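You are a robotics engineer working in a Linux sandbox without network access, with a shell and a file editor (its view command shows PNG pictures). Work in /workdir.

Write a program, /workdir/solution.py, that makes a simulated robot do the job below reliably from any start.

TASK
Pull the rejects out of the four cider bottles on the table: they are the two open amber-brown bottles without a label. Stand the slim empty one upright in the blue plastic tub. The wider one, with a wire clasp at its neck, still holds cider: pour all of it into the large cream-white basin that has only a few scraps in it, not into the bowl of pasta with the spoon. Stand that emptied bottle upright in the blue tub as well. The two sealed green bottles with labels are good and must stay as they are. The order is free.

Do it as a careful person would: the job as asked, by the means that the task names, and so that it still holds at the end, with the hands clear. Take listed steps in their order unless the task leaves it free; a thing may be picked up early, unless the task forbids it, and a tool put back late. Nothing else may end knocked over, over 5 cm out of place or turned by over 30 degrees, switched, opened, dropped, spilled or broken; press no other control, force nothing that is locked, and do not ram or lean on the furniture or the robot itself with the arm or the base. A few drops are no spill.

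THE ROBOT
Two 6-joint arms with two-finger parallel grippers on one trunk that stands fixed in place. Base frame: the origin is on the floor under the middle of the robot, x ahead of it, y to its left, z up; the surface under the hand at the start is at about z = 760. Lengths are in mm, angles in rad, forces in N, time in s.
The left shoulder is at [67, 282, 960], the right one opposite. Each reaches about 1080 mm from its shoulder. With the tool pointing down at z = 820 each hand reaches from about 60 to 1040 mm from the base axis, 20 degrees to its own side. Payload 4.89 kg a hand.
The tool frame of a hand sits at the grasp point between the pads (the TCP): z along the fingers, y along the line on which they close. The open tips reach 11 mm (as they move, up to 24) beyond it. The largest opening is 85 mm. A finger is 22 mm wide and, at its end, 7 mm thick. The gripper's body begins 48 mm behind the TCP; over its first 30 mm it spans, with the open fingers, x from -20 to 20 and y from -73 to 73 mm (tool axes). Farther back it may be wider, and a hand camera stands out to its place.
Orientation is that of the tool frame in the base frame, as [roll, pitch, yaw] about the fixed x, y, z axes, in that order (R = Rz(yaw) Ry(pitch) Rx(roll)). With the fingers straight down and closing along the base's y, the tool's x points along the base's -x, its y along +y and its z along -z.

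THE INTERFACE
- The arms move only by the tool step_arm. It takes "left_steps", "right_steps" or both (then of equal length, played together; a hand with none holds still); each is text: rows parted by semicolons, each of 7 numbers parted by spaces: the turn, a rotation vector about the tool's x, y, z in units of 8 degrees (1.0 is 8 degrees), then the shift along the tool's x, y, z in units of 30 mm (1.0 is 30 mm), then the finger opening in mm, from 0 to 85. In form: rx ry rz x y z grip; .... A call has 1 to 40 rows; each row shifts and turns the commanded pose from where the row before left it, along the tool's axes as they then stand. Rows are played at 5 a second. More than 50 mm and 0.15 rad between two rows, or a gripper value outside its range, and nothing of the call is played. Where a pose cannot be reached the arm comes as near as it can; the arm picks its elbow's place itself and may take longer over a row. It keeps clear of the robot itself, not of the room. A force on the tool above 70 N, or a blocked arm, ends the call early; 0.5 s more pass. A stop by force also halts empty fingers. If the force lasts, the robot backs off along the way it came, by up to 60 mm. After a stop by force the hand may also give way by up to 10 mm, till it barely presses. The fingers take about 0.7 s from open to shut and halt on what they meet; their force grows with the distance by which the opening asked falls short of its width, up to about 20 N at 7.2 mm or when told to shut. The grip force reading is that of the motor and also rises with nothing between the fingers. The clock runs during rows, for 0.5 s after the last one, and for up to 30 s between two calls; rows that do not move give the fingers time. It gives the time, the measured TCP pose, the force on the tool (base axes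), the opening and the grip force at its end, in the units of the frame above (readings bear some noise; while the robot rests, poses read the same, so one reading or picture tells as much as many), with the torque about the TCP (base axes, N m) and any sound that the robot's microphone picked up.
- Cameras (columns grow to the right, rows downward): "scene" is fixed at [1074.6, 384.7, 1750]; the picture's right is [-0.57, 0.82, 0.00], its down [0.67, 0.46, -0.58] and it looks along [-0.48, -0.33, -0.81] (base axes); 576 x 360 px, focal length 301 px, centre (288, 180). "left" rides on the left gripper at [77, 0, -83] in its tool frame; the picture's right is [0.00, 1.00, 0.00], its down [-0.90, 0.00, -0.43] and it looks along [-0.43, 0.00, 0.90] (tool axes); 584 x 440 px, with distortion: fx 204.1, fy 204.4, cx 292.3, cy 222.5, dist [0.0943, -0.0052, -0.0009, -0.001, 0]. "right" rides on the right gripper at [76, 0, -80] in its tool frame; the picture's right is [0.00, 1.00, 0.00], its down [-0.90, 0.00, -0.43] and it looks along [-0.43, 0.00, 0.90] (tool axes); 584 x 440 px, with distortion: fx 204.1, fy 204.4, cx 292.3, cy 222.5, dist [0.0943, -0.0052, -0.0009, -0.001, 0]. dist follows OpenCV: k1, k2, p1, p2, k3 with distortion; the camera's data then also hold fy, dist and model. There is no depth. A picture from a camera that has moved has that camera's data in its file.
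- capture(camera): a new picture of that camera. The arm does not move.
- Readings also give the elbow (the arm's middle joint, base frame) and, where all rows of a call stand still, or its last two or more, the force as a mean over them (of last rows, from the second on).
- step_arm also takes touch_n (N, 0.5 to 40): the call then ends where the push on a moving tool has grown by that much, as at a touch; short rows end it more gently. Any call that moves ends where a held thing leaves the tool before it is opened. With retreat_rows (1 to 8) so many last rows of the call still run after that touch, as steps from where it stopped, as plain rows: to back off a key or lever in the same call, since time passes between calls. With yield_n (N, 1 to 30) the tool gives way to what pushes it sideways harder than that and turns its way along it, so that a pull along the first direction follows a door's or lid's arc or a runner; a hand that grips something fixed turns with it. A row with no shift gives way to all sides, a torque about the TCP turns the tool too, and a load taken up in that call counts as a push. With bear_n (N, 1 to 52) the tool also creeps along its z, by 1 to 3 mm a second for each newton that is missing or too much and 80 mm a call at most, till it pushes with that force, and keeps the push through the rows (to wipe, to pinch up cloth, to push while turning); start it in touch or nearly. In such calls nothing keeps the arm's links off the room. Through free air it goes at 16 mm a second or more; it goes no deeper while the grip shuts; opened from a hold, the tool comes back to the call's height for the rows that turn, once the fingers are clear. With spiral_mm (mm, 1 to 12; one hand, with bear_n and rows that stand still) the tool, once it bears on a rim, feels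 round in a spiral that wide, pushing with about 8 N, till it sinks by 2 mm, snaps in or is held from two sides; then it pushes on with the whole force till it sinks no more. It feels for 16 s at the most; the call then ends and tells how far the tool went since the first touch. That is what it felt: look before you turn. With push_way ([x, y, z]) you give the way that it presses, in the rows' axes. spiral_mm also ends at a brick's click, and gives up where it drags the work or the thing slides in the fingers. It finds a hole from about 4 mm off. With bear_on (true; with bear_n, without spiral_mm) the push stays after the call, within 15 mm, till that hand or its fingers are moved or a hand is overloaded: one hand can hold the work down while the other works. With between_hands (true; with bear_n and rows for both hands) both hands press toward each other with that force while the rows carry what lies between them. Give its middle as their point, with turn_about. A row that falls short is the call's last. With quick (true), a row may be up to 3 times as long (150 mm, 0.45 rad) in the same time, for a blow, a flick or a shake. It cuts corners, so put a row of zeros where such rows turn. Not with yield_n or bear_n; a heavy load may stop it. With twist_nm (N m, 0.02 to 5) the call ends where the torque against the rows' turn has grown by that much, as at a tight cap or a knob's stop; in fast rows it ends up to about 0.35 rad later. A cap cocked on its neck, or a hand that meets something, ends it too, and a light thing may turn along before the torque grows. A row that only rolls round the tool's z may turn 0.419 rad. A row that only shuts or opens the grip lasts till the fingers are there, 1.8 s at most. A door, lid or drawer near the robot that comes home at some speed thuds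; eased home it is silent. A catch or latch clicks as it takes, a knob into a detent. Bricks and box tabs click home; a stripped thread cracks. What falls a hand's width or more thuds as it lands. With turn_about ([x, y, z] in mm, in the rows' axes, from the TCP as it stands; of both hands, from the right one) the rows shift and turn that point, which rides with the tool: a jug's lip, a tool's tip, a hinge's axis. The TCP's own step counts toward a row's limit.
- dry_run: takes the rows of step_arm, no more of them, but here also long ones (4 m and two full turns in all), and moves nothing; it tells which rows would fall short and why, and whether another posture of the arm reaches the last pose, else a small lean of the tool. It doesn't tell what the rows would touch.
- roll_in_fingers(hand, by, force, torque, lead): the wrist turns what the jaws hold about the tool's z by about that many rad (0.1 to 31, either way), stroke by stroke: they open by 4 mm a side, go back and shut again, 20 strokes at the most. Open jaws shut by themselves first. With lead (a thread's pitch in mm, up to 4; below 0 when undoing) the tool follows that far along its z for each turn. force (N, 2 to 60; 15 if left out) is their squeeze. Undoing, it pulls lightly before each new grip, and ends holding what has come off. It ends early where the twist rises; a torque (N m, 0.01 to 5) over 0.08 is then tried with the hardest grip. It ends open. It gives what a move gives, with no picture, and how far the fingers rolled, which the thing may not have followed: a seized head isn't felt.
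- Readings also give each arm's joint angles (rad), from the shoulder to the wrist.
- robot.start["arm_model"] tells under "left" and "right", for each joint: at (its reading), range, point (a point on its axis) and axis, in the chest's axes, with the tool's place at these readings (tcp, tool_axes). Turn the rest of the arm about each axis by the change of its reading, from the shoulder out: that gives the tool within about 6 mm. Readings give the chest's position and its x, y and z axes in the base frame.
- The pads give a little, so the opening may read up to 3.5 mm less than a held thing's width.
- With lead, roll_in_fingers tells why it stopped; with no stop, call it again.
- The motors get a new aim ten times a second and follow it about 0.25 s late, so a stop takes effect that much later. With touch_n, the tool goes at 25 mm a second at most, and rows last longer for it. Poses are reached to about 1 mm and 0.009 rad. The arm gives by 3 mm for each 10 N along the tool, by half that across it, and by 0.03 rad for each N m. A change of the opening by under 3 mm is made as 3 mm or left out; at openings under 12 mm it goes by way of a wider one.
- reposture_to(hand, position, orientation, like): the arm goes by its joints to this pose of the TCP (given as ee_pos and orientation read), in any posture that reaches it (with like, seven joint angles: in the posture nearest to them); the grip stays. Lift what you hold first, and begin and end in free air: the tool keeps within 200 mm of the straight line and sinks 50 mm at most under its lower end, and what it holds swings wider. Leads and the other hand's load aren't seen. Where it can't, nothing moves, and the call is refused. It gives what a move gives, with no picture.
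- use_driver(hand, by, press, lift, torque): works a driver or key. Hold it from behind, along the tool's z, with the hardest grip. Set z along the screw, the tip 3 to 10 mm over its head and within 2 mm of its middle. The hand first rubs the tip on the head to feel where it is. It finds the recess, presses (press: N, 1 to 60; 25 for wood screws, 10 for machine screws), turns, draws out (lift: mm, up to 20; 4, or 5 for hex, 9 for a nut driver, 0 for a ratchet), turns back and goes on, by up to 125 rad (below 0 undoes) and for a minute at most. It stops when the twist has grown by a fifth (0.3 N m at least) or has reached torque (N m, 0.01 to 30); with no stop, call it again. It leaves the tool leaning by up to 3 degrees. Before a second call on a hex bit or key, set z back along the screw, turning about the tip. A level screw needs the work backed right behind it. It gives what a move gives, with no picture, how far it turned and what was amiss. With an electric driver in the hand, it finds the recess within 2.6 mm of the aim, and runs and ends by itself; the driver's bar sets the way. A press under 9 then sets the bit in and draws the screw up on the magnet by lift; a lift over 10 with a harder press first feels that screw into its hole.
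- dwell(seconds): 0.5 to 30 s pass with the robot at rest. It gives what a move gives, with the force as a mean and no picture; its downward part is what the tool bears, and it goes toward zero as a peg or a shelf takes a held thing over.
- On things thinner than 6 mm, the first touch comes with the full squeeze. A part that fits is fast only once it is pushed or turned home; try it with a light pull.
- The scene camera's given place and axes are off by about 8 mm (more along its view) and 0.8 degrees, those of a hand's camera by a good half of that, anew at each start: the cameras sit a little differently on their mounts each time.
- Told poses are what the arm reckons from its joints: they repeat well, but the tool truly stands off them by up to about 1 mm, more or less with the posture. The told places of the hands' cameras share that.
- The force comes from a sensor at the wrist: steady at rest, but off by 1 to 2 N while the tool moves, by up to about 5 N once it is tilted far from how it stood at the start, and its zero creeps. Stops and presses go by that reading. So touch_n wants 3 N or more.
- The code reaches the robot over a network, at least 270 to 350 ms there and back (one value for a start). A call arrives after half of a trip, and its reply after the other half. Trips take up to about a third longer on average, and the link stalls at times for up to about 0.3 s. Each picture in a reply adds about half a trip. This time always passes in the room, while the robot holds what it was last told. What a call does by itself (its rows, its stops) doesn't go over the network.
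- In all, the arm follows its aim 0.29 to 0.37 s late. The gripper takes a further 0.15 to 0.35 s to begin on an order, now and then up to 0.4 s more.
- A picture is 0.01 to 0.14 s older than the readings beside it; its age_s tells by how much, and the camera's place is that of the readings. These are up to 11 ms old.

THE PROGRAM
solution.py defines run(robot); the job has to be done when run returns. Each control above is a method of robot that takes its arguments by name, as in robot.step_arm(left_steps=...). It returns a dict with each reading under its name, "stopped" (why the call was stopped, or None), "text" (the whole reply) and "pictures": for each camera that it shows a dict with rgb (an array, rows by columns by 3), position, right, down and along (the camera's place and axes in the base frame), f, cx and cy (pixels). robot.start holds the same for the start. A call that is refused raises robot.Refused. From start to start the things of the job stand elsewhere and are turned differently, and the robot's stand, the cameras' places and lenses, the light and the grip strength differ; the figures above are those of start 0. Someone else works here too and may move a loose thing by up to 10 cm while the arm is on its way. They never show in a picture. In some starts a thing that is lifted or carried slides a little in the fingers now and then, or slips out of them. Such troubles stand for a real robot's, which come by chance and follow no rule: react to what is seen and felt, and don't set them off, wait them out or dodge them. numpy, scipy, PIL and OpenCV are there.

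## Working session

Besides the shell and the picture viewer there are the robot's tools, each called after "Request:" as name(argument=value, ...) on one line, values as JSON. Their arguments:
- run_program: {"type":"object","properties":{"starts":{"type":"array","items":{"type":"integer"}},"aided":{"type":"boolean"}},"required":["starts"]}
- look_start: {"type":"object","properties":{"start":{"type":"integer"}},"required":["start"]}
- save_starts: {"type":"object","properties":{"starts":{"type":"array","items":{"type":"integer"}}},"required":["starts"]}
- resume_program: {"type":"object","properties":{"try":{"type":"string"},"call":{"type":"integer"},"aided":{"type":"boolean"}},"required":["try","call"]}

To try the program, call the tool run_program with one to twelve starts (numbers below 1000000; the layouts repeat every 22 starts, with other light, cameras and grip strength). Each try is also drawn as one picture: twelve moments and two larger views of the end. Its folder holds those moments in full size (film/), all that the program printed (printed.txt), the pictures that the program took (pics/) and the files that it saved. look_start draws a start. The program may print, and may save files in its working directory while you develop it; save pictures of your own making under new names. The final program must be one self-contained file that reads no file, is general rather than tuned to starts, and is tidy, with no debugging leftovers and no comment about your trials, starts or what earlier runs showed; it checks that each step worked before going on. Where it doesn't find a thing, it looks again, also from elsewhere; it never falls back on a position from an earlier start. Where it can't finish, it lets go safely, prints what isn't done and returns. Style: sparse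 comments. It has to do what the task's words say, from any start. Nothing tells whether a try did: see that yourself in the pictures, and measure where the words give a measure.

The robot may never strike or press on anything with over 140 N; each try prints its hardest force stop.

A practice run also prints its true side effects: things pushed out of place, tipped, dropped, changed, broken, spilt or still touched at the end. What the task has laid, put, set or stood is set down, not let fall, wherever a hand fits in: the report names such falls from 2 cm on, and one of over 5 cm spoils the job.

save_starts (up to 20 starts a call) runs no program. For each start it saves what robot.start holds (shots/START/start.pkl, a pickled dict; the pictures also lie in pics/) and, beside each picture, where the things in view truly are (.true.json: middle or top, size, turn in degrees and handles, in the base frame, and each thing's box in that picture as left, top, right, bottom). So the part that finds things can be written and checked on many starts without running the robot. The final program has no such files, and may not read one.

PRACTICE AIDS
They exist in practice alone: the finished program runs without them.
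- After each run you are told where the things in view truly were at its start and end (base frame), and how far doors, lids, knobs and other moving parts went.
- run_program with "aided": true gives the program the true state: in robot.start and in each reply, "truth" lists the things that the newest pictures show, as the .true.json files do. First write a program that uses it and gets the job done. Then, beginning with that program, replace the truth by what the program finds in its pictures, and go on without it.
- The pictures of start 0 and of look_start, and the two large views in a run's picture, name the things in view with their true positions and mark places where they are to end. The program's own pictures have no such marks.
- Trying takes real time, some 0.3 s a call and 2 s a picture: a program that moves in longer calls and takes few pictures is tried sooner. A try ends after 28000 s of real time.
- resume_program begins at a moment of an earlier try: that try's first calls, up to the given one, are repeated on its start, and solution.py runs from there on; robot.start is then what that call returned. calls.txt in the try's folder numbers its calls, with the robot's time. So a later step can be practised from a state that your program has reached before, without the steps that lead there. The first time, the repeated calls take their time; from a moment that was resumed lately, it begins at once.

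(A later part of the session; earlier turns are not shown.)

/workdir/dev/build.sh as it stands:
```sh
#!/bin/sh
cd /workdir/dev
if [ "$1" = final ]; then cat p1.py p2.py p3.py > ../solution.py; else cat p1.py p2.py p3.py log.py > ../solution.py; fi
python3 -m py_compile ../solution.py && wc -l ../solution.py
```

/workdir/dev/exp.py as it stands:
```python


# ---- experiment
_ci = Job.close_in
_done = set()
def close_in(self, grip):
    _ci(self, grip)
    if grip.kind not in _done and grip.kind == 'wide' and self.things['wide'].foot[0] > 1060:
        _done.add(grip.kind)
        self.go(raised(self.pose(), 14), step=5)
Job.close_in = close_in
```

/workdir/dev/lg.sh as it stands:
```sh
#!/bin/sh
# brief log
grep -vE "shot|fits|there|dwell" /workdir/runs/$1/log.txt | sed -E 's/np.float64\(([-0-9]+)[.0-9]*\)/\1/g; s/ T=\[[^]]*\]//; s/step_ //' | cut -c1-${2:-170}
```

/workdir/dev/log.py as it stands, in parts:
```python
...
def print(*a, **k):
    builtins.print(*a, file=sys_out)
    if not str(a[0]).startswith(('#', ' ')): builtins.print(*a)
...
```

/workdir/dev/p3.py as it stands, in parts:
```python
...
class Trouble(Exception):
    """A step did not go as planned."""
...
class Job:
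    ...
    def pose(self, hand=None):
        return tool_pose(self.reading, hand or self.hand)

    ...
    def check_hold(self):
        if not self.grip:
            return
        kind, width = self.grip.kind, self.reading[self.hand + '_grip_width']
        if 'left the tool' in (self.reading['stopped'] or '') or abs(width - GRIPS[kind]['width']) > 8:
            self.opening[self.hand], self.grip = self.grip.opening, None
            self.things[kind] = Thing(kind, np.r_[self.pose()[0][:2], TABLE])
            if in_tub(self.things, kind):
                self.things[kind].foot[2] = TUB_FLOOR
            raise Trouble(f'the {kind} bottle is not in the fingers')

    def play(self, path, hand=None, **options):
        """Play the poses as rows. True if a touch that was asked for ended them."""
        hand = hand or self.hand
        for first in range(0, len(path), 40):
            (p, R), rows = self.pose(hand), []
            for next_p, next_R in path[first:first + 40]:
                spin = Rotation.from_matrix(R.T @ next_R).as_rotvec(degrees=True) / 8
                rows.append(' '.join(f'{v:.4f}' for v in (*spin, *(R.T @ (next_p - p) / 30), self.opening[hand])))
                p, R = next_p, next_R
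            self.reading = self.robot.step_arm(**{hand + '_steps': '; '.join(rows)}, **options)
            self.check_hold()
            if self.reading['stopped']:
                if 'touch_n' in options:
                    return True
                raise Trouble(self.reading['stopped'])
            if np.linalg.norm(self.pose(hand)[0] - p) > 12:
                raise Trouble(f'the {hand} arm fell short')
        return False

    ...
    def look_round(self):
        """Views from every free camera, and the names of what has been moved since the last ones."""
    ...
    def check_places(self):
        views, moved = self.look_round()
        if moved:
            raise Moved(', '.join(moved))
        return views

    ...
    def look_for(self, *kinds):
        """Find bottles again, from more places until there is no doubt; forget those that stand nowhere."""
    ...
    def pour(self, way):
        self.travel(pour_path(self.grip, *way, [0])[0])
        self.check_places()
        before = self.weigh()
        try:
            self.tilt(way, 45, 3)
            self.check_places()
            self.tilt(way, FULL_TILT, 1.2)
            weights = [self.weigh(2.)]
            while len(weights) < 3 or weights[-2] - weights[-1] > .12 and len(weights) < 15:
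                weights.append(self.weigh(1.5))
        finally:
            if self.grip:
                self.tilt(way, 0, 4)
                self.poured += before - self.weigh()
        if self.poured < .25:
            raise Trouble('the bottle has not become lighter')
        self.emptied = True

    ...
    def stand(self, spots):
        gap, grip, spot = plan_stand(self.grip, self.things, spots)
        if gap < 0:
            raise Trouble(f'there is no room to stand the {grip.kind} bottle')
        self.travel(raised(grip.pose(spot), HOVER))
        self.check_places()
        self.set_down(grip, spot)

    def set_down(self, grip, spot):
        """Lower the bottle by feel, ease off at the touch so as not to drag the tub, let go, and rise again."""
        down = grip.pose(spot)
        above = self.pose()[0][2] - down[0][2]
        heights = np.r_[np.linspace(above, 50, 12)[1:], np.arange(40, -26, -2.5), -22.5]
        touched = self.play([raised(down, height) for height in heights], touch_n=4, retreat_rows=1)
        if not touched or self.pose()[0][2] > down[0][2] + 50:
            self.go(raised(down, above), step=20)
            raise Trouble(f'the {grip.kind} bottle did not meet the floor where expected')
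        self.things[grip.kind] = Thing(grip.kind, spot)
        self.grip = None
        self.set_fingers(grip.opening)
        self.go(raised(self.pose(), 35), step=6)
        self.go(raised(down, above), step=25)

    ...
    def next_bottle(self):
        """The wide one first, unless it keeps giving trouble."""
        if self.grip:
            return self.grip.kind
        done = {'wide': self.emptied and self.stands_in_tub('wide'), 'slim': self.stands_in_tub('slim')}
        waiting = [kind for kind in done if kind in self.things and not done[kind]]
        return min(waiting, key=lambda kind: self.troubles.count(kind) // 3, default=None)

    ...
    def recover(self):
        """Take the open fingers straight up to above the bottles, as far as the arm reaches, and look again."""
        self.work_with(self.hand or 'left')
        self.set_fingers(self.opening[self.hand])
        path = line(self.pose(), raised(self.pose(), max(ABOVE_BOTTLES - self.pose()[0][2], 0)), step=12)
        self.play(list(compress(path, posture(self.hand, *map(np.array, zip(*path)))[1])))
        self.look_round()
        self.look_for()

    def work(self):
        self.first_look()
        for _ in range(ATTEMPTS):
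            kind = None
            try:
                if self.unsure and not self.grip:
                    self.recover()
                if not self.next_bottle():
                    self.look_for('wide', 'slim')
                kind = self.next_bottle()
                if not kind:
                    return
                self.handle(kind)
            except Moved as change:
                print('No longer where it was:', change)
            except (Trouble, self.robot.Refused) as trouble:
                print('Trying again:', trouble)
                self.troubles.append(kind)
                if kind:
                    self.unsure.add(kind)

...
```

View /workdir/runs/022_start16/film.png

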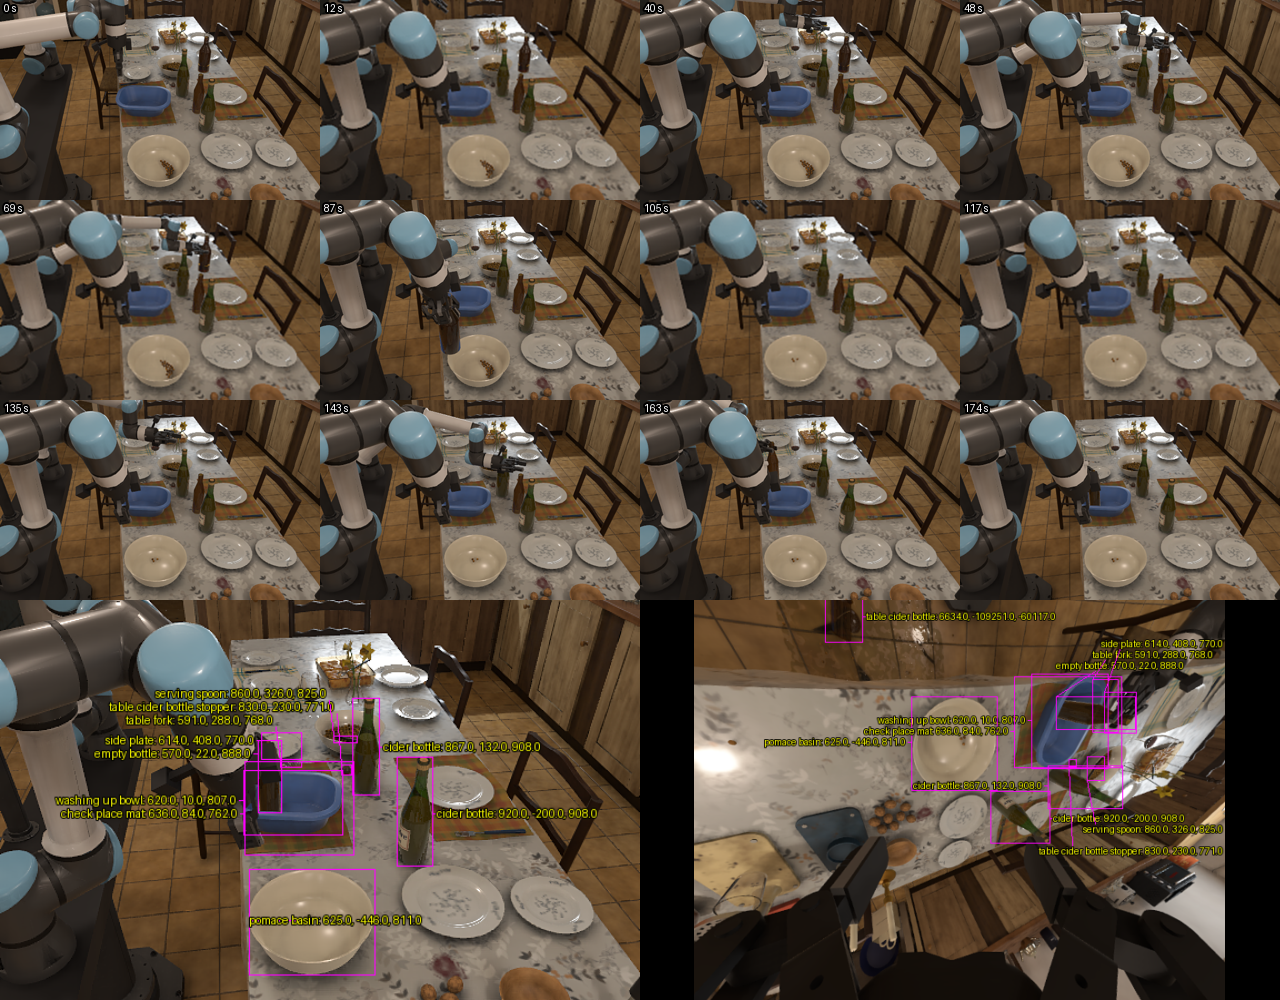

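```bash
cd /workdir; cat > solution.py <<'EOF'
def run(robot):
    robot.step_arm(left_steps='0 0 0 -1 0 1.4 0; ' + '; '.join(['0 0 0 0 0 1.5 0'] * 8))
    rows = '; '.join(['0 0 0 0 0 0.1 0'] * 30 + ['0 0 0 0 0 -0.1 0'])
    r = robot.step_arm(left_steps=rows, touch_n=4, retreat_rows=1)
    print(repr(r['stopped'])); print(r['text']); print([k for k in r])
    robot.step_arm(left_steps='0 0 0 0 0 -1.5 0; 0 0 0 0 0 -1.5 0')
    r = robot.step_arm(left_steps='0 0 0 0 0 0.1 0; 0 0 0 0 0 -0.1 0', touch_n=4, retreat_rows=1)
    print(repr(r['stopped'])); print(r['text'][:400])
EOF
```

```text
(no output)
```

Request:
run_program(starts=[0], aided=true)

```text
start 0: the program crashed; ended at 0 s after 1 calls; force stops 0; side effects: none; picture: runs/023_start0/film.png
truly, at the start (base frame, mm): empty bottle middle [913.0, 71.0, 879.0], turned 111.0 degrees; washing up bowl middle [619.0, 110.0, 807.0], turned 61.0 degrees; table cider bottle middle [944.0, 338.0, 885.0], turned -90.0 degrees; pomace basin middle [588.0, -270.0, 811.0], turned 177.0 degrees; cider bottle middle [847.0, 201.0, 908.0], turned 77.0 degrees; cider bottle middle [846.0, -48.0, 908.0], turned 114.0 degrees
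truly, at the end (base frame, mm): empty bottle middle [913.0, 71.0, 879.0], turned 111.0 degrees; washing up bowl middle [619.0, 110.0, 807.0], turned 61.0 degrees; table cider bottle middle [944.0, 338.0, 885.0], turned -90.0 degrees; pomace basin middle [588.0, -270.0, 811.0], turned 177.0 degrees; cider bottle middle [847.0, 201.0, 908.0], turned 77.0 degrees; cider bottle middle [846.0, -48.0, 908.0], turned 114.0 degrees
Traceback (most recent call last):
  File "solution.py", line 2, in run
    robot.step_arm(left_steps='0 0 0 -1 0 1.4 0; ' + '; '.join(['0 0 0 0 0 1.5 0'] * 8))
    ~~~~~~~~~~~~~~^^^^^^^^^^^^^^^^^^^^^^^^^^^^^^^^^^^^^^^^^^^^^^^^^^^^^^^^^^^^^^^^^^^^^^
Refused: row 1 steps farther than a row can; nothing moved
```

```bash
cd /workdir; cp dev/final_016.py solution.py; cat runs/023_start0/printed.txt | cut -c1-500
```

```text
Traceback (most recent call last):
  File "solution.py", line 2, in run
    robot.step_arm(left_steps='0 0 0 -1 0 1.4 0; ' + '; '.join(['0 0 0 0 0 1.5 0'] * 8))
    ~~~~~~~~~~~~~~^^^^^^^^^^^^^^^^^^^^^^^^^^^^^^^^^^^^^^^^^^^^^^^^^^^^^^^^^^^^^^^^^^^^^^
Refused: row 1 steps farther than a row can; nothing moved
```

```bash
cd /workdir; cat > solution.py <<'EOF'
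def run(robot):
    robot.step_arm(left_steps='0 0 0 -1.3 0 0 0; ' + '; '.join(['0 0 0 0 0 1.4 0'] * 10))
    rows = '; '.join(['0 0 0 0 0 0.1 0'] * 30 + ['0 0 0 0 0 -0.1 0'])
    r = robot.step_arm(left_steps=rows, touch_n=4, retreat_rows=1)
    print(repr(r['stopped'])); print(r['text']); print([k for k in r])
    robot.step_arm(left_steps='0 0 0 0 0 -1.5 0; 0 0 0 0 0 -1.5 0')
    r = robot.step_arm(left_steps='0 0 0 0 0 0.1 0; 0 0 0 0 0 -0.1 0', touch_n=4, retreat_rows=1)
    print(repr(r['stopped'])); print(r['text'][:400])
EOF
```

```text
(no output)
```

Request:
run_program(starts=[0], aided=true)

```text
start 0: the program ran to its end; ended at 10 s after 4 calls; force stops 0; side effects: none; picture: runs/024_start0/film.png
truly, at the start (base frame, mm): empty bottle middle [913.0, 71.0, 879.0], turned 111.0 degrees; washing up bowl middle [619.0, 110.0, 807.0], turned 61.0 degrees; table cider bottle middle [944.0, 338.0, 885.0], turned -90.0 degrees; pomace basin middle [588.0, -270.0, 811.0], turned 177.0 degrees; cider bottle middle [847.0, 201.0, 908.0], turned 77.0 degrees; cider bottle middle [846.0, -48.0, 908.0], turned 114.0 degrees
truly, at the end (base frame, mm): empty bottle middle [913.0, 71.0, 879.0], turned 111.0 degrees; washing up bowl middle [619.0, 110.0, 807.0], turned 61.0 degrees; table cider bottle middle [944.0, 338.0, 885.0], turned -90.0 degrees; pomace basin middle [588.0, -270.0, 811.0], turned 177.0 degrees; cider bottle middle [847.0, 201.0, 908.0], turned 77.0 degrees; cider bottle middle [846.0, -48.0, 908.0], turned 114.0 degrees; table fork middle [591.0, 388.0, 768.0], turned -85.0 degrees; check place mat middle [636.0, 184.0, 761.0], its own corners [[489.0, 413.0, 762.0], [491.0, -29.0, 762.0], [777.0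, -39.0, 763.0], [775.0, 403.0, 762.0]], 100% lying open; side plate middle [614.0, 508.0, 770.0], turned 123.0 degrees; table cider bottle stopper middle [830.0, 330.0, 771.0], turned -90.0 degrees; serving spoon middle [860.0, 426.0, 825.0], turned 6.0 degrees; pasta bowl middle [872.0, 502.0, 798.0], turned -90.0 degrees
None
time: 7.3
left_ee_pos: [507.5, 307.9, 789.0]
left_orientation: [3.136, 0.002, 3.141]
left_ft_force: [-0.4, 0.5, -0.2]
left_ft_torque: [-0.08, -0.04, 0.0]
left_grip_width: 0.0
left_finger_force: 16.0
left_joint angles: [-0.047, 0.321, 0.0, 2.264, 2.587, 1.576, -0.047]
left_elbow: [194.0, 418.8, 1363.0]
right_ee_pos: [532.0, -176.6, 1149.6]
right_orientation: [-3.142, 0.0, -3.142]
right_ft_force: [0.2, 0.0, -0.6]
right_ft_torque: [0.01, 0.02, 0.03]
right_grip_width: 85.1
right_finger_force: 0.0
right_joint angles: [0.22, 0.052, 0.0, 1.501, 1.552, 1.571, 0.222]
right_elbow: [80.0, -407.9, 1384.1]
left joints allow a turn about the tool's z of: [2.967, -2.967]
a touch in row 12; it went on from row 31
chest position: [-0.1, -0.0, 959.9]
chest axes: [[1.0, 0.0, 0.0], [0.0, 1.0, 0.0], [0.0, 0.0, 1.0]]
['stopped', 'text', 'time', 'left_ee_pos', 'left_orientation', 'left_ft_force', 'left_ft_torque', 'left_grip_width', 'left_finger_force', 'left_joint angles', 'left_elbow', 'right_ee_pos', 'right_orientation', 'right_ft_force', 'right_ft_torque', 'right_grip_width', 'right_finger_force', 'right_joint angles', 'right_elbow', "left joints allow a turn about the tool's z of", 'a touch in row 12; it went on from row 31', 'chest position', 'chest axes', 'truth', 'pictures']
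None
time: 10.1
left_ee_pos: [507.7, 308.0, 879.7]
left_orientation: [-3.142, 0.0, 3.141]
left_ft_force: [-0.1, 0.5, -0.4]
left_ft_torque: [-0.06, -0.02, 0.0]
left_grip_width: 0.0
left_finger_force: 14.7
left_joint angles: [-0.049, 0.115, 0.0, 2.183, 2.299, 1.571, -0.049]
left_elbow: [109.1, 414.9, 1382.1]
right_ee_pos: [532.0, -176.7, 1149.6]
right_orientation: [-3.142, 0.0, -3.142]
right_ft_force: [0
```

```bash
cd /workdir; cp dev/final_016.py solution.py; cat runs/024_start0/printed.txt | cut -c1-500
```

```text
None
time: 7.3
left_ee_pos: [507.5, 307.9, 789.0]
left_orientation: [3.136, 0.002, 3.141]
left_ft_force: [-0.4, 0.5, -0.2]
left_ft_torque: [-0.08, -0.04, 0.0]
left_grip_width: 0.0
left_finger_force: 16.0
left_joint angles: [-0.047, 0.321, 0.0, 2.264, 2.587, 1.576, -0.047]
left_elbow: [194.0, 418.8, 1363.0]
right_ee_pos: [532.0, -176.6, 1149.6]
right_orientation: [-3.142, 0.0, -3.142]
right_ft_force: [0.2, 0.0, -0.6]
right_ft_torque: [0.01, 0.02, 0.03]
right_grip_width: 85.1
right_finger_force: 0.0
right_joint angles: [0.22, 0.052, 0.0, 1.501, 1.552, 1.571, 0.222]
right_elbow: [80.0, -407.9, 1384.1]
left joints allow a turn about the tool's z of: [2.967, -2.967]
a touch in row 12; it went on from row 31
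chest position: [-0.1, -0.0, 959.9]
chest axes: [[1.0, 0.0, 0.0], [0.0, 1.0, 0.0], [0.0, 0.0, 1.0]]
['stopped', 'text', 'time', 'left_ee_pos', 'left_orientation', 'left_ft_force', 'left_ft_torque', 'left_grip_width', 'left_finger_force', 'left_joint angles', 'left_elbow', 'right_ee_pos', 'right_orientation', 'right_ft_force', 'right_ft_torque', 'right_grip_width', 'right_finger_force', 'right_joint angles', 'right_elbow', "left joints allow a turn about the tool's z of", 'a touch in row 12; it went on from row 31', 'chest position', 'chest axes', 'truth', 'pictures']
None
time: 10.1
left_ee_pos: [507.7, 308.0, 879.7]
left_orientation: [-3.142, 0.0, 3.141]
left_ft_force: [-0.1, 0.5, -0.4]
left_ft_torque: [-0.06, -0.02, 0.0]
left_grip_width: 0.0
left_finger_force: 14.7
left_joint angles: [-0.049, 0.115, 0.0, 2.183, 2.299, 1.571, -0.049]
left_elbow: [109.1, 414.9, 1382.1]
right_ee_pos: [532.0, -176.7, 1149.6]
right_orientation: [-3.142, 0.0, -3.142]
right_ft_force: [0
```

```bash
cd /workdir/dev; python3 - <<'EOF'
p3=open('p3.py').read()
def rep(a,b):
    global p3
    assert p3.count(a)==1,a
    p3=p3.replace(a,b)
rep('''            if self.reading['stopped']:
                if 'touch_n' in options:
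                    return True
                raise Trouble(self.reading['stopped'])
            if np.linalg.norm(self.pose(hand)[0] - p) > 12:
                raise Trouble(f'the {hand} arm fell short')
''','''            if self.reading['stopped'] or np.linalg.norm(self.pose(hand)[0] - p) > 12:
                if 'touch_n' in options:
                    return True
                raise Trouble(self.reading['stopped'] or f'the {hand} arm fell short')
''')
rep("np.r_[np.linspace(above, 50, 12)[1:], np.arange(40, -26, -2.5), -22.5]","np.r_[np.linspace(above, 50, 11)[1:], np.arange(40, -31, -2.5), -27.5]")
rep('''        """Take the open fingers straight up to above the bottles, as far as the arm reaches, and look again."""''',
    '''        """Take the hand straight up to above the bottles, as far as the arm reaches; if it is empty, look again."""''')
rep('''        self.look_round()
        self.look_for()
''','''        if not self.grip:
            self.look_round()
            self.look_for()
''')
rep('''                if self.unsure and not self.grip:
                    self.recover()
                if not self.next_bottle():''','''                if self.unsure:
                    self.recover()
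                if not self.next_bottle():''')
rep('''                    if self.grip:
                        self.stand(spots)
''','''                    if self.grip:
                        self.recover()
                        self.stand(spots)
''')
open('p3.py','w').write(p3)
EOF
./build.sh; cat exp.py >> ../solution.py; python3 -m py_compile ../solution.py
```

```text
1179 ../solution.py
```

Request:
run_program(starts=[4,16,21,8,13,6], aided=true)

```text
start 4: the program ran to its end; ended at 224 s after 78 calls; force stops 0; side effects: none; picture: runs/025_start4/film.png
truly, at the start (base frame, mm): empty bottle middle [876.0, 83.0, 879.0], turned 53.0 degrees; washing up bowl middle [609.0, 152.0, 808.0], turned -179.0 degrees; table cider bottle middle [944.0, 338.0, 885.0], turned -90.0 degrees; pomace basin middle [620.0, -246.0, 811.0], turned -80.0 degrees; cider bottle middle [899.0, 226.0, 908.0], turned -114.0 degrees; cider bottle middle [920.0, -100.0, 908.0], turned -90.0 degrees; table fork middle [591.0, 388.0, 768.0], turned -85.0 degrees
truly, at the end (base frame, mm): empty bottle middle [564.0, 148.0, 885.0], turned 73.0 degrees; washing up bowl middle [616.0, 151.0, 807.0], turned -178.0 degrees; table cider bottle middle [673.0, 149.0, 891.0], turned -60.0 degrees; pomace basin middle [620.0, -246.0, 811.0], turned -80.0 degrees; cider bottle middle [899.0, 226.0, 908.0], turned -114.0 degrees; cider bottle middle [920.0, -100.0, 908.0], turned -90.0 degrees; table cider bottle wire bail middle [673.0, 149.0, 1019.0], turned to 0.0 degrees (shut 0.0, open 105.0)
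truly, parts that move: table cider bottle wire bail turns from 0 (shut) to 105 (open) degrees: 0 at the start, 0 to 0 on the way, 0 at the end
Done.
real 741

start 16: the program ran to its end; ended at 274 s after 105 calls; force stops 0; side effects: none; picture: runs/025_start16/film.png
truly, at the start (base frame, mm): empty bottle middle [915.0, -51.0, 879.0], turned 164.0 degrees; washing up bowl middle [620.0, 10.0, 807.0], turned 168.0 degrees; table cider bottle middle [1077.0, 398.0, 885.0], turned -152.0 degrees; pomace basin middle [637.0, -447.0, 811.0], turned -176.0 degrees; cider bottle middle [867.0, 132.0, 908.0], turned 91.0 degrees; cider bottle middle [920.0, -200.0, 908.0], turned -90.0 degrees; table fork middle [591.0, 288.0, 768.0], turned -85.0 degrees; check place mat middle [636.0, 84.0, 762.0], its own corners [[489.0, 312.0, 762.0], [493.0, -130.0, 762.0], [778.0, -135.0, 763.0], [775.0, 301.0, 762.0]], 100% lying open
truly, at the end (base frame, mm): empty bottle middle [573.0, 23.0, 885.0], turned 164.0 degrees; washing up bowl middle [629.0, 9.0, 807.0], turned 168.0 degrees; table cider bottle middle [677.0, -2.0, 892.0], turned -178.0 degrees; pomace basin middle [637.0, -447.0, 811.0], turned -176.0 degrees; cider bottle middle [867.0, 132.0, 908.0], turned 91.0 degrees; cider bottle middle [920.0, -200.0, 908.0], turned -90.0 degrees; table cider bottle wire bail middle [674.0, -3.0, 1020.0], turned to 0.0 degrees (shut 0.0, open 105.0); check place mat middle [636.0, 84.0, 762.0], its own corners [[489.0, 312.0, 762.0], [493.0, -130.0, 762.0], [778.0, -135.0, 763.0], [775.0, 301.0, 762.0]], 100% lying open
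truly, parts that move: table cider bottle wire bail turns from 0 (shut) to 105 (open) degrees: 0 at the start, 0 to 0 on the way, 0 at the end
Trying again: the wide bottle is not in the fingers
Done.
real 897

start 21: the program ran to its end; ended at 234 s after 78 calls; force stops 0; side effects: none; picture: runs/025_start21/film.png
truly, at the start (base frame, mm): empty bottle middle [950.0, 14.0, 879.0], turned -103.0 degrees; washing up bowl middle [679.0, 57.0, 807.0], turned 7.0 degrees; table cider bottle middle [994.0, 338.0, 885.0], turned -90.0 degrees; pomace basin middle [662.0, -248.0, 811.0], turned 89.0 degrees; cider bottle middle [912.0, 186.0, 908.0], turned 116.0 degrees; cider bottle middle [970.0, -100.0, 908.0], turned -90.0 degrees
truly, at the end (base frame, mm): empty bottle middle [630.0, 52.0, 885.0], turned -100.0 degrees; washing up bowl middle [687.0, 57.0, 807.0], turned 7.0 degrees; table cider bottle middle [737.0, 64.0, 891.0], turned -111.0 degrees; pomace basin middle [662.0, -248.0, 811.0], turned 89.0 degrees; cider bottle middle [912.0, 186.0, 908.0], turned 116.0 degrees; cider bottle middle [970.0, -100.0, 908.0], turned -90.0 degrees; table cider bottle wire bail middle [737.0, 65.0, 1019.0], turned to 0.0 degrees (shut 0.0, open 105.0)
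truly, parts that move: table cider bottle wire bail turns from 0 (shut) to 105 (open) degrees: 0 at the start, 0 to 0 on the way, 0 at the end
Done.
real 748

start 8: the program ran to its end; ended at 275 s after 111 calls; force stops 0; side effects: none; picture: runs/025_start8/film.png
truly, at the start (base frame, mm): empty bottle middle [900.0, 19.0, 879.0], turned 60.0 degrees; washing up bowl middle [654.0, -27.0, 808.0], turned -95.0 degrees; table cider bottle middle [1090.0, 460.0, 885.0], turned 136.0 degrees; pomace basin middle [620.0, -344.0, 811.0], turned -176.0 degrees; cider bottle middle [862.0, 177.0, 908.0], turned -23.0 degrees; cider bottle middle [860.0, -100.0, 908.0], turned 30.0 degrees
truly, at the end (base frame, mm): empty bottle middle [653.0, -74.0, 886.0], turned 85.0 degrees; washing up bowl middle [655.0, -24.0, 808.0], turned -95.0 degrees; table cider bottle middle [660.0, 29.0, 891.0], turned 99.0 degrees; pomace basin middle [620.0, -344.0, 811.0], turned -176.0 degrees; cider bottle middle [862.0, 177.0, 908.0], turned -23.0 degrees; cider bottle middle [860.0, -100.0, 908.0], turned 30.0 degrees; table cider bottle wire bail middle [660.0, 29.0, 1019.0], turned to 0.0 degrees (shut 0.0, open 105.0)
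truly, parts that move: table cider bottle wire bail turns from 0 (shut) to 105 (open) degrees: 0 at the start, 0 to 0.1 on the way, 0 at the end
Trying again: the wide bottle slid in the fingers
Done.
real 853

start 13: the program ran to its end; ended at 277 s after 111 calls; force stops 0; side effects: none; picture: runs/025_start13/film.png
truly, at the start (base frame, mm): empty bottle middle [879.0, -1.0, 879.0], turned -174.0 degrees; washing up bowl middle [648.0, 79.0, 807.0], turned -78.0 degrees; table cider bottle middle [1106.0, 463.0, 885.0], turned -162.0 degrees; pomace basin middle [659.0, -246.0, 811.0], turned 5.0 degrees; cider bottle middle [928.0, 108.0, 908.0], turned -10.0 degrees; cider bottle middle [900.0, -120.0, 908.0], turned -171.0 degrees; table fork middle [641.0, 338.0, 768.0], turned -85.0 degrees; check place mat middle [686.0, 133.0, 761.0], its own corners [[539.0, 363.0, 762.0], [541.0, -79.0, 762.0], [827.0, -89.0, 763.0], [825.0, 353.0, 762.0]], 100% lying open
truly, at the end (base frame, mm): empty bottle middle [639.0, 128.0, 885.0], turned -162.0 degrees; washing up bowl middle [650.0, 76.0, 807.0], turned -78.0 degrees; table cider bottle middle [658.0, 31.0, 891.0], turned 162.0 degrees; pomace basin middle [659.0, -246.0, 811.0], turned 5.0 degrees; cider bottle middle [928.0, 108.0, 908.0], turned -10.0 degrees; cider bottle middle [900.0, -120.0, 908.0], turned -171.0 degrees; table cider bottle wire bail middle [658.0, 31.0, 1019.0], turned to 0.0 degrees (shut 0.0, open 105.0)
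truly, parts that move: table cider bottle wire bail turns from 0 (shut) to 105 (open) degrees: 0 at the start, 0 to 0.1 on the way, 0 at the end
Trying again: the wide bottle slid in the fingers
Done.
real 787

start 6: the program ran to its end; ended at 217 s after 78 calls; force stops 0; side effects: none; picture: runs/025_start6/film.png
truly, at the start (base frame, mm): empty bottle middle [853.0, -177.0, 879.0], turned -98.0 degrees; washing up bowl middle [616.0, 81.0, 807.0], turned -10.0 degrees; table cider bottle middle [944.0, 238.0, 885.0], turned -90.0 degrees; pomace basin middle [626.0, -338.0, 811.0], turned 12.0 degrees; cider bottle middle [890.0, 60.0, 908.0], turned 133.0 degrees; cider bottle middle [951.0, -155.0, 908.0], turned 168.0 degrees
truly, at the end (base frame, mm): empty bottle middle [566.0, 91.0, 885.0], turned -95.0 degrees; washing up bowl middle [620.0, 81.0, 807.0], turned -10.0 degrees; table cider bottle middle [665.0, 71.0, 891.0], turned -126.0 degrees; pomace basin middle [626.0, -338.0, 811.0], turned 12.0 degrees; cider bottle middle [890.0, 60.0, 908.0], turned 133.0 degrees; cider bottle middle [951.0, -155.0, 908.0], turned 168.0 degrees; table cider bottle wire bail middle [665.0, 71.0, 1019.0], turned to 0.0 degrees (shut 0.0, open 105.0); check place mat middle [636.0, 83.0, 761.0], its own corners [[489.0, 312.0, 762.0], [491.0, -129.0, 762.0], [777.0, -140.0, 763.0], [775.0, 302.0, 762.0]], 100% lying open
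truly, parts that move: table cider bottle wire bail turns from 0 (shut) to 105 (open) degrees: 0 at the start, 0 to 0 on the way, 0 at the end
Done.
real 675
```

```bash
cd /workdir; for s in 4 16; do echo == $s; dev/lg.sh 025_start$s 150 | grep -E -A3 "set_down<stand|set_fingers<set_down" | grep -vE "travel|close_in|^--|things" | head -24; done; grep -h "slide " runs/025_*/log.txt | tr '\n' ' '; dev/lg.sh 025_start16 200 | grep -B4 -A3 "Trying again"
```

```text
== 4
#45 t=153.6 set_down<stand l p=[657.3, 153.1, 918.3] F=[0.1, 0.4, -5.0] w=76.1 19.4  
#46 t=155.4 set_fingers<set_down l p=[657.3, 153.1, 918.5] F=[0.0, 0.7, 0.1] w=85.2 0.1  
      TRUE tub [609.0, 152.0, 807.0] yaw -179.0 tilt 0
      TRUE wide [665.0, 150.0, 891.0] yaw -60.0 tilt 0
#47 t=157.9 set_down<stand l p=[656.8, 153.2, 953.8] F=[-0.1, 0.4, -0.2] w=85.2 0.1  
#48 t=159.9 set_down<stand l p=[655.9, 153.9, 1055.0] F=[0.1, 0.4, -0.4] w=85.2 0.2  
#69 t=207.3 set_down<stand l p=[557.2, 152.2, 975.2] F=[-0.4, 0.8, -2.1] w=25.9 20.0  
      TRUE slim held off [0. 0. 6.] tilt off 2
      TRUE tub [616.0, 151.0, 807.0] yaw -178.0 tilt 0
      TRUE wide [673.0, 149.0, 891.0] yaw -60.0 tilt 0
#70 t=209.3 set_fingers<set_down l p=[557.3, 152.2, 975.4] F=[-0.3, 1.0, 0.4] w=56.9 0.1  
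      TRUE slim [564.0, 148.0, 885.0] yaw 73.0 tilt 0
#71 t=211.7 set_down<stand l p=[557.0, 152.3, 1010.6] F=[-0.5, 1.1, -0.5] w=56.9 0.1  
#72 t=213.9 set_down<stand l p=[556.4, 152.4, 1130.8] F=[-0.2, 1.4, -0.3] w=56.9 0.1  
== 16
#72 t=204.9 set_down<stand l p=[664.5, 1.7, 900.8] F=[2.9, 0.4, -5.2] w=75.8 37.9  
#73 t=206.7 set_fingers<set_down l p=[665.0, 1.7, 901.5] F=[2.9, 0.6, -0.2] w=85.1 0.1  
      TRUE tub [622.0, 11.0, 807.0] yaw 168.0 tilt 0
      TRUE wide [670.0, -1.0, 892.0] yaw -180.0 tilt 1
#74 t=209.1 set_down<stand l p=[664.7, 1.9, 935.9] F=[2.8, 0.4, 0.0] w=85.1 0.1  
#75 t=211.3 set_down<stand l p=[664.8, 1.4, 1047.9] F=[2.7, 0.4, -0.2] w=85.1 0.2  
#96 t=257.5 set_down<stand l p=[568.3, 23.8, 980.6] F=[2.0, 0.3, -2.7] w=24.4 38.2  
      TRUE tub [629.0, 9.0, 807.0] yaw 168.0 tilt 0
      TRUE wide [676.0, -2.0, 892.0] yaw -178.0 tilt 1
#97 t=259.3 set_fingers<set_down l p=[568.4, 23.8, 980.7] F=[2.0, 0.4, -0.6] w=55.9 0.0  
      TRUE slim [573.0, 23.0, 885.0] yaw 164.0 tilt 0
      TRUE wide [677.0, -2.0, 892.0] yaw -178.0 tilt 1
#98 t=261.7 set_down<stand l p=[568.0, 23.8, 1015.3] F=[1.6, 0.0, -0.8] w=55.9 0.1  
#99 t=263.9 set_down<stand l p=[569.1, 24.1, 1131.9] F=[1.7, -0.2, -0.3] w=55.9 0.1  
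   slide wide 13.0    slide wide -1.0    slide slim -2.0    slide wide -0.0    slide slim -2.0    slide wide -0.0    slide slim 3.0    slide wide 1.0    slide slim -2.0    slide wide -0.0    slide slim -2.0    slide wide 12.0    slide wide -1.0    slide slim -2.0 #25 t=62.5 set_fingers<pick l p=[1077.0, 398.2, 896.3] F=[2.7, -2.7, 0.0] w=78.1 38.2  
      TRUE wide [1078.0, 399.0, 885.0] yaw -151.0 tilt 0
#26 t=65.4 pick<handle l p=[1077.4, 398.9, 960.0] F=[0.8, 0.0, 6.1] w=45.1 29.7 stopped in row 7 (left hand): the held thing left the tool; the commanded p 
      TRUE wide held off [-75.   0.  21.] tilt off 0
Trying again: the wide bottle is not in the fingers
#27 t=69.0 set_fingers<recover l p=[1078.3, 399.3, 963.5] F=[3.1, 0.9, -0.1] w=85.1 0.0  
      TRUE wide [1078.0, 400.0, 885.0] yaw -147.0 tilt 0
#31 t=76.3 travel<look_for l p=[561.3, 282.6, 1248.2] F=[2.7, 0.9, -0.1] w=85.1 0.1  
```

View /workdir/runs/025_start13/film.png

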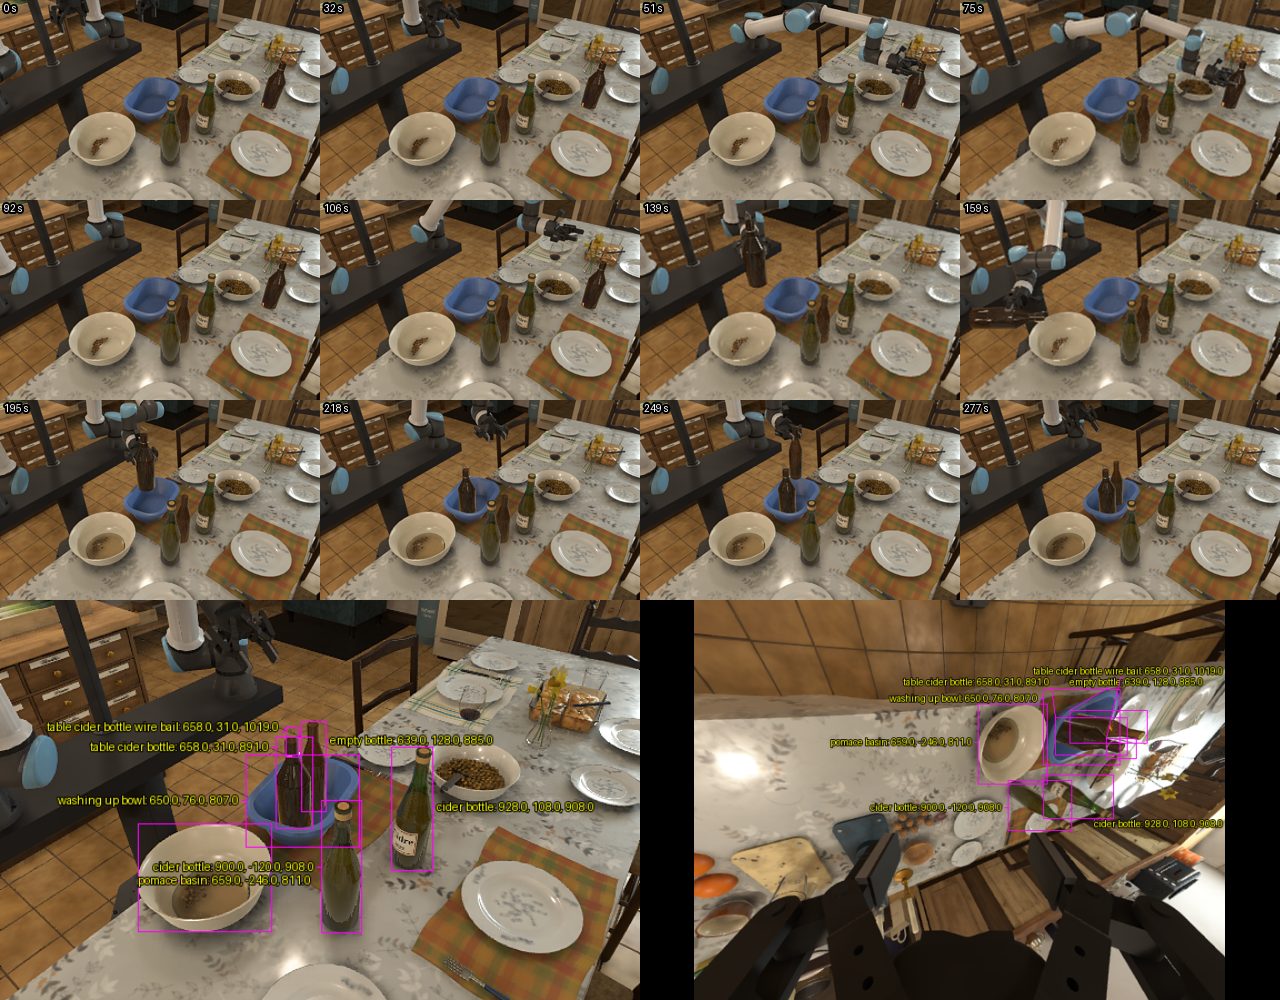

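```bash
cd /workdir; dev/build.sh final; cp solution.py dev/final_026.py; for f in p1 p2 p3; do cp dev/$f.py dev/${f}_026.py; done; python3 -m pyflakes solution.py 2>&1 | head; awk 'length>120' solution.py | wc -l; grep -nE "open\(|pickle|truth|savefig|imwrite" solution.py; diff dev/final_016.py solution.py | grep -c '^[<>]'
```

```text
1101 ../solution.py
python3.13: No module named pyflakes
0
65
```

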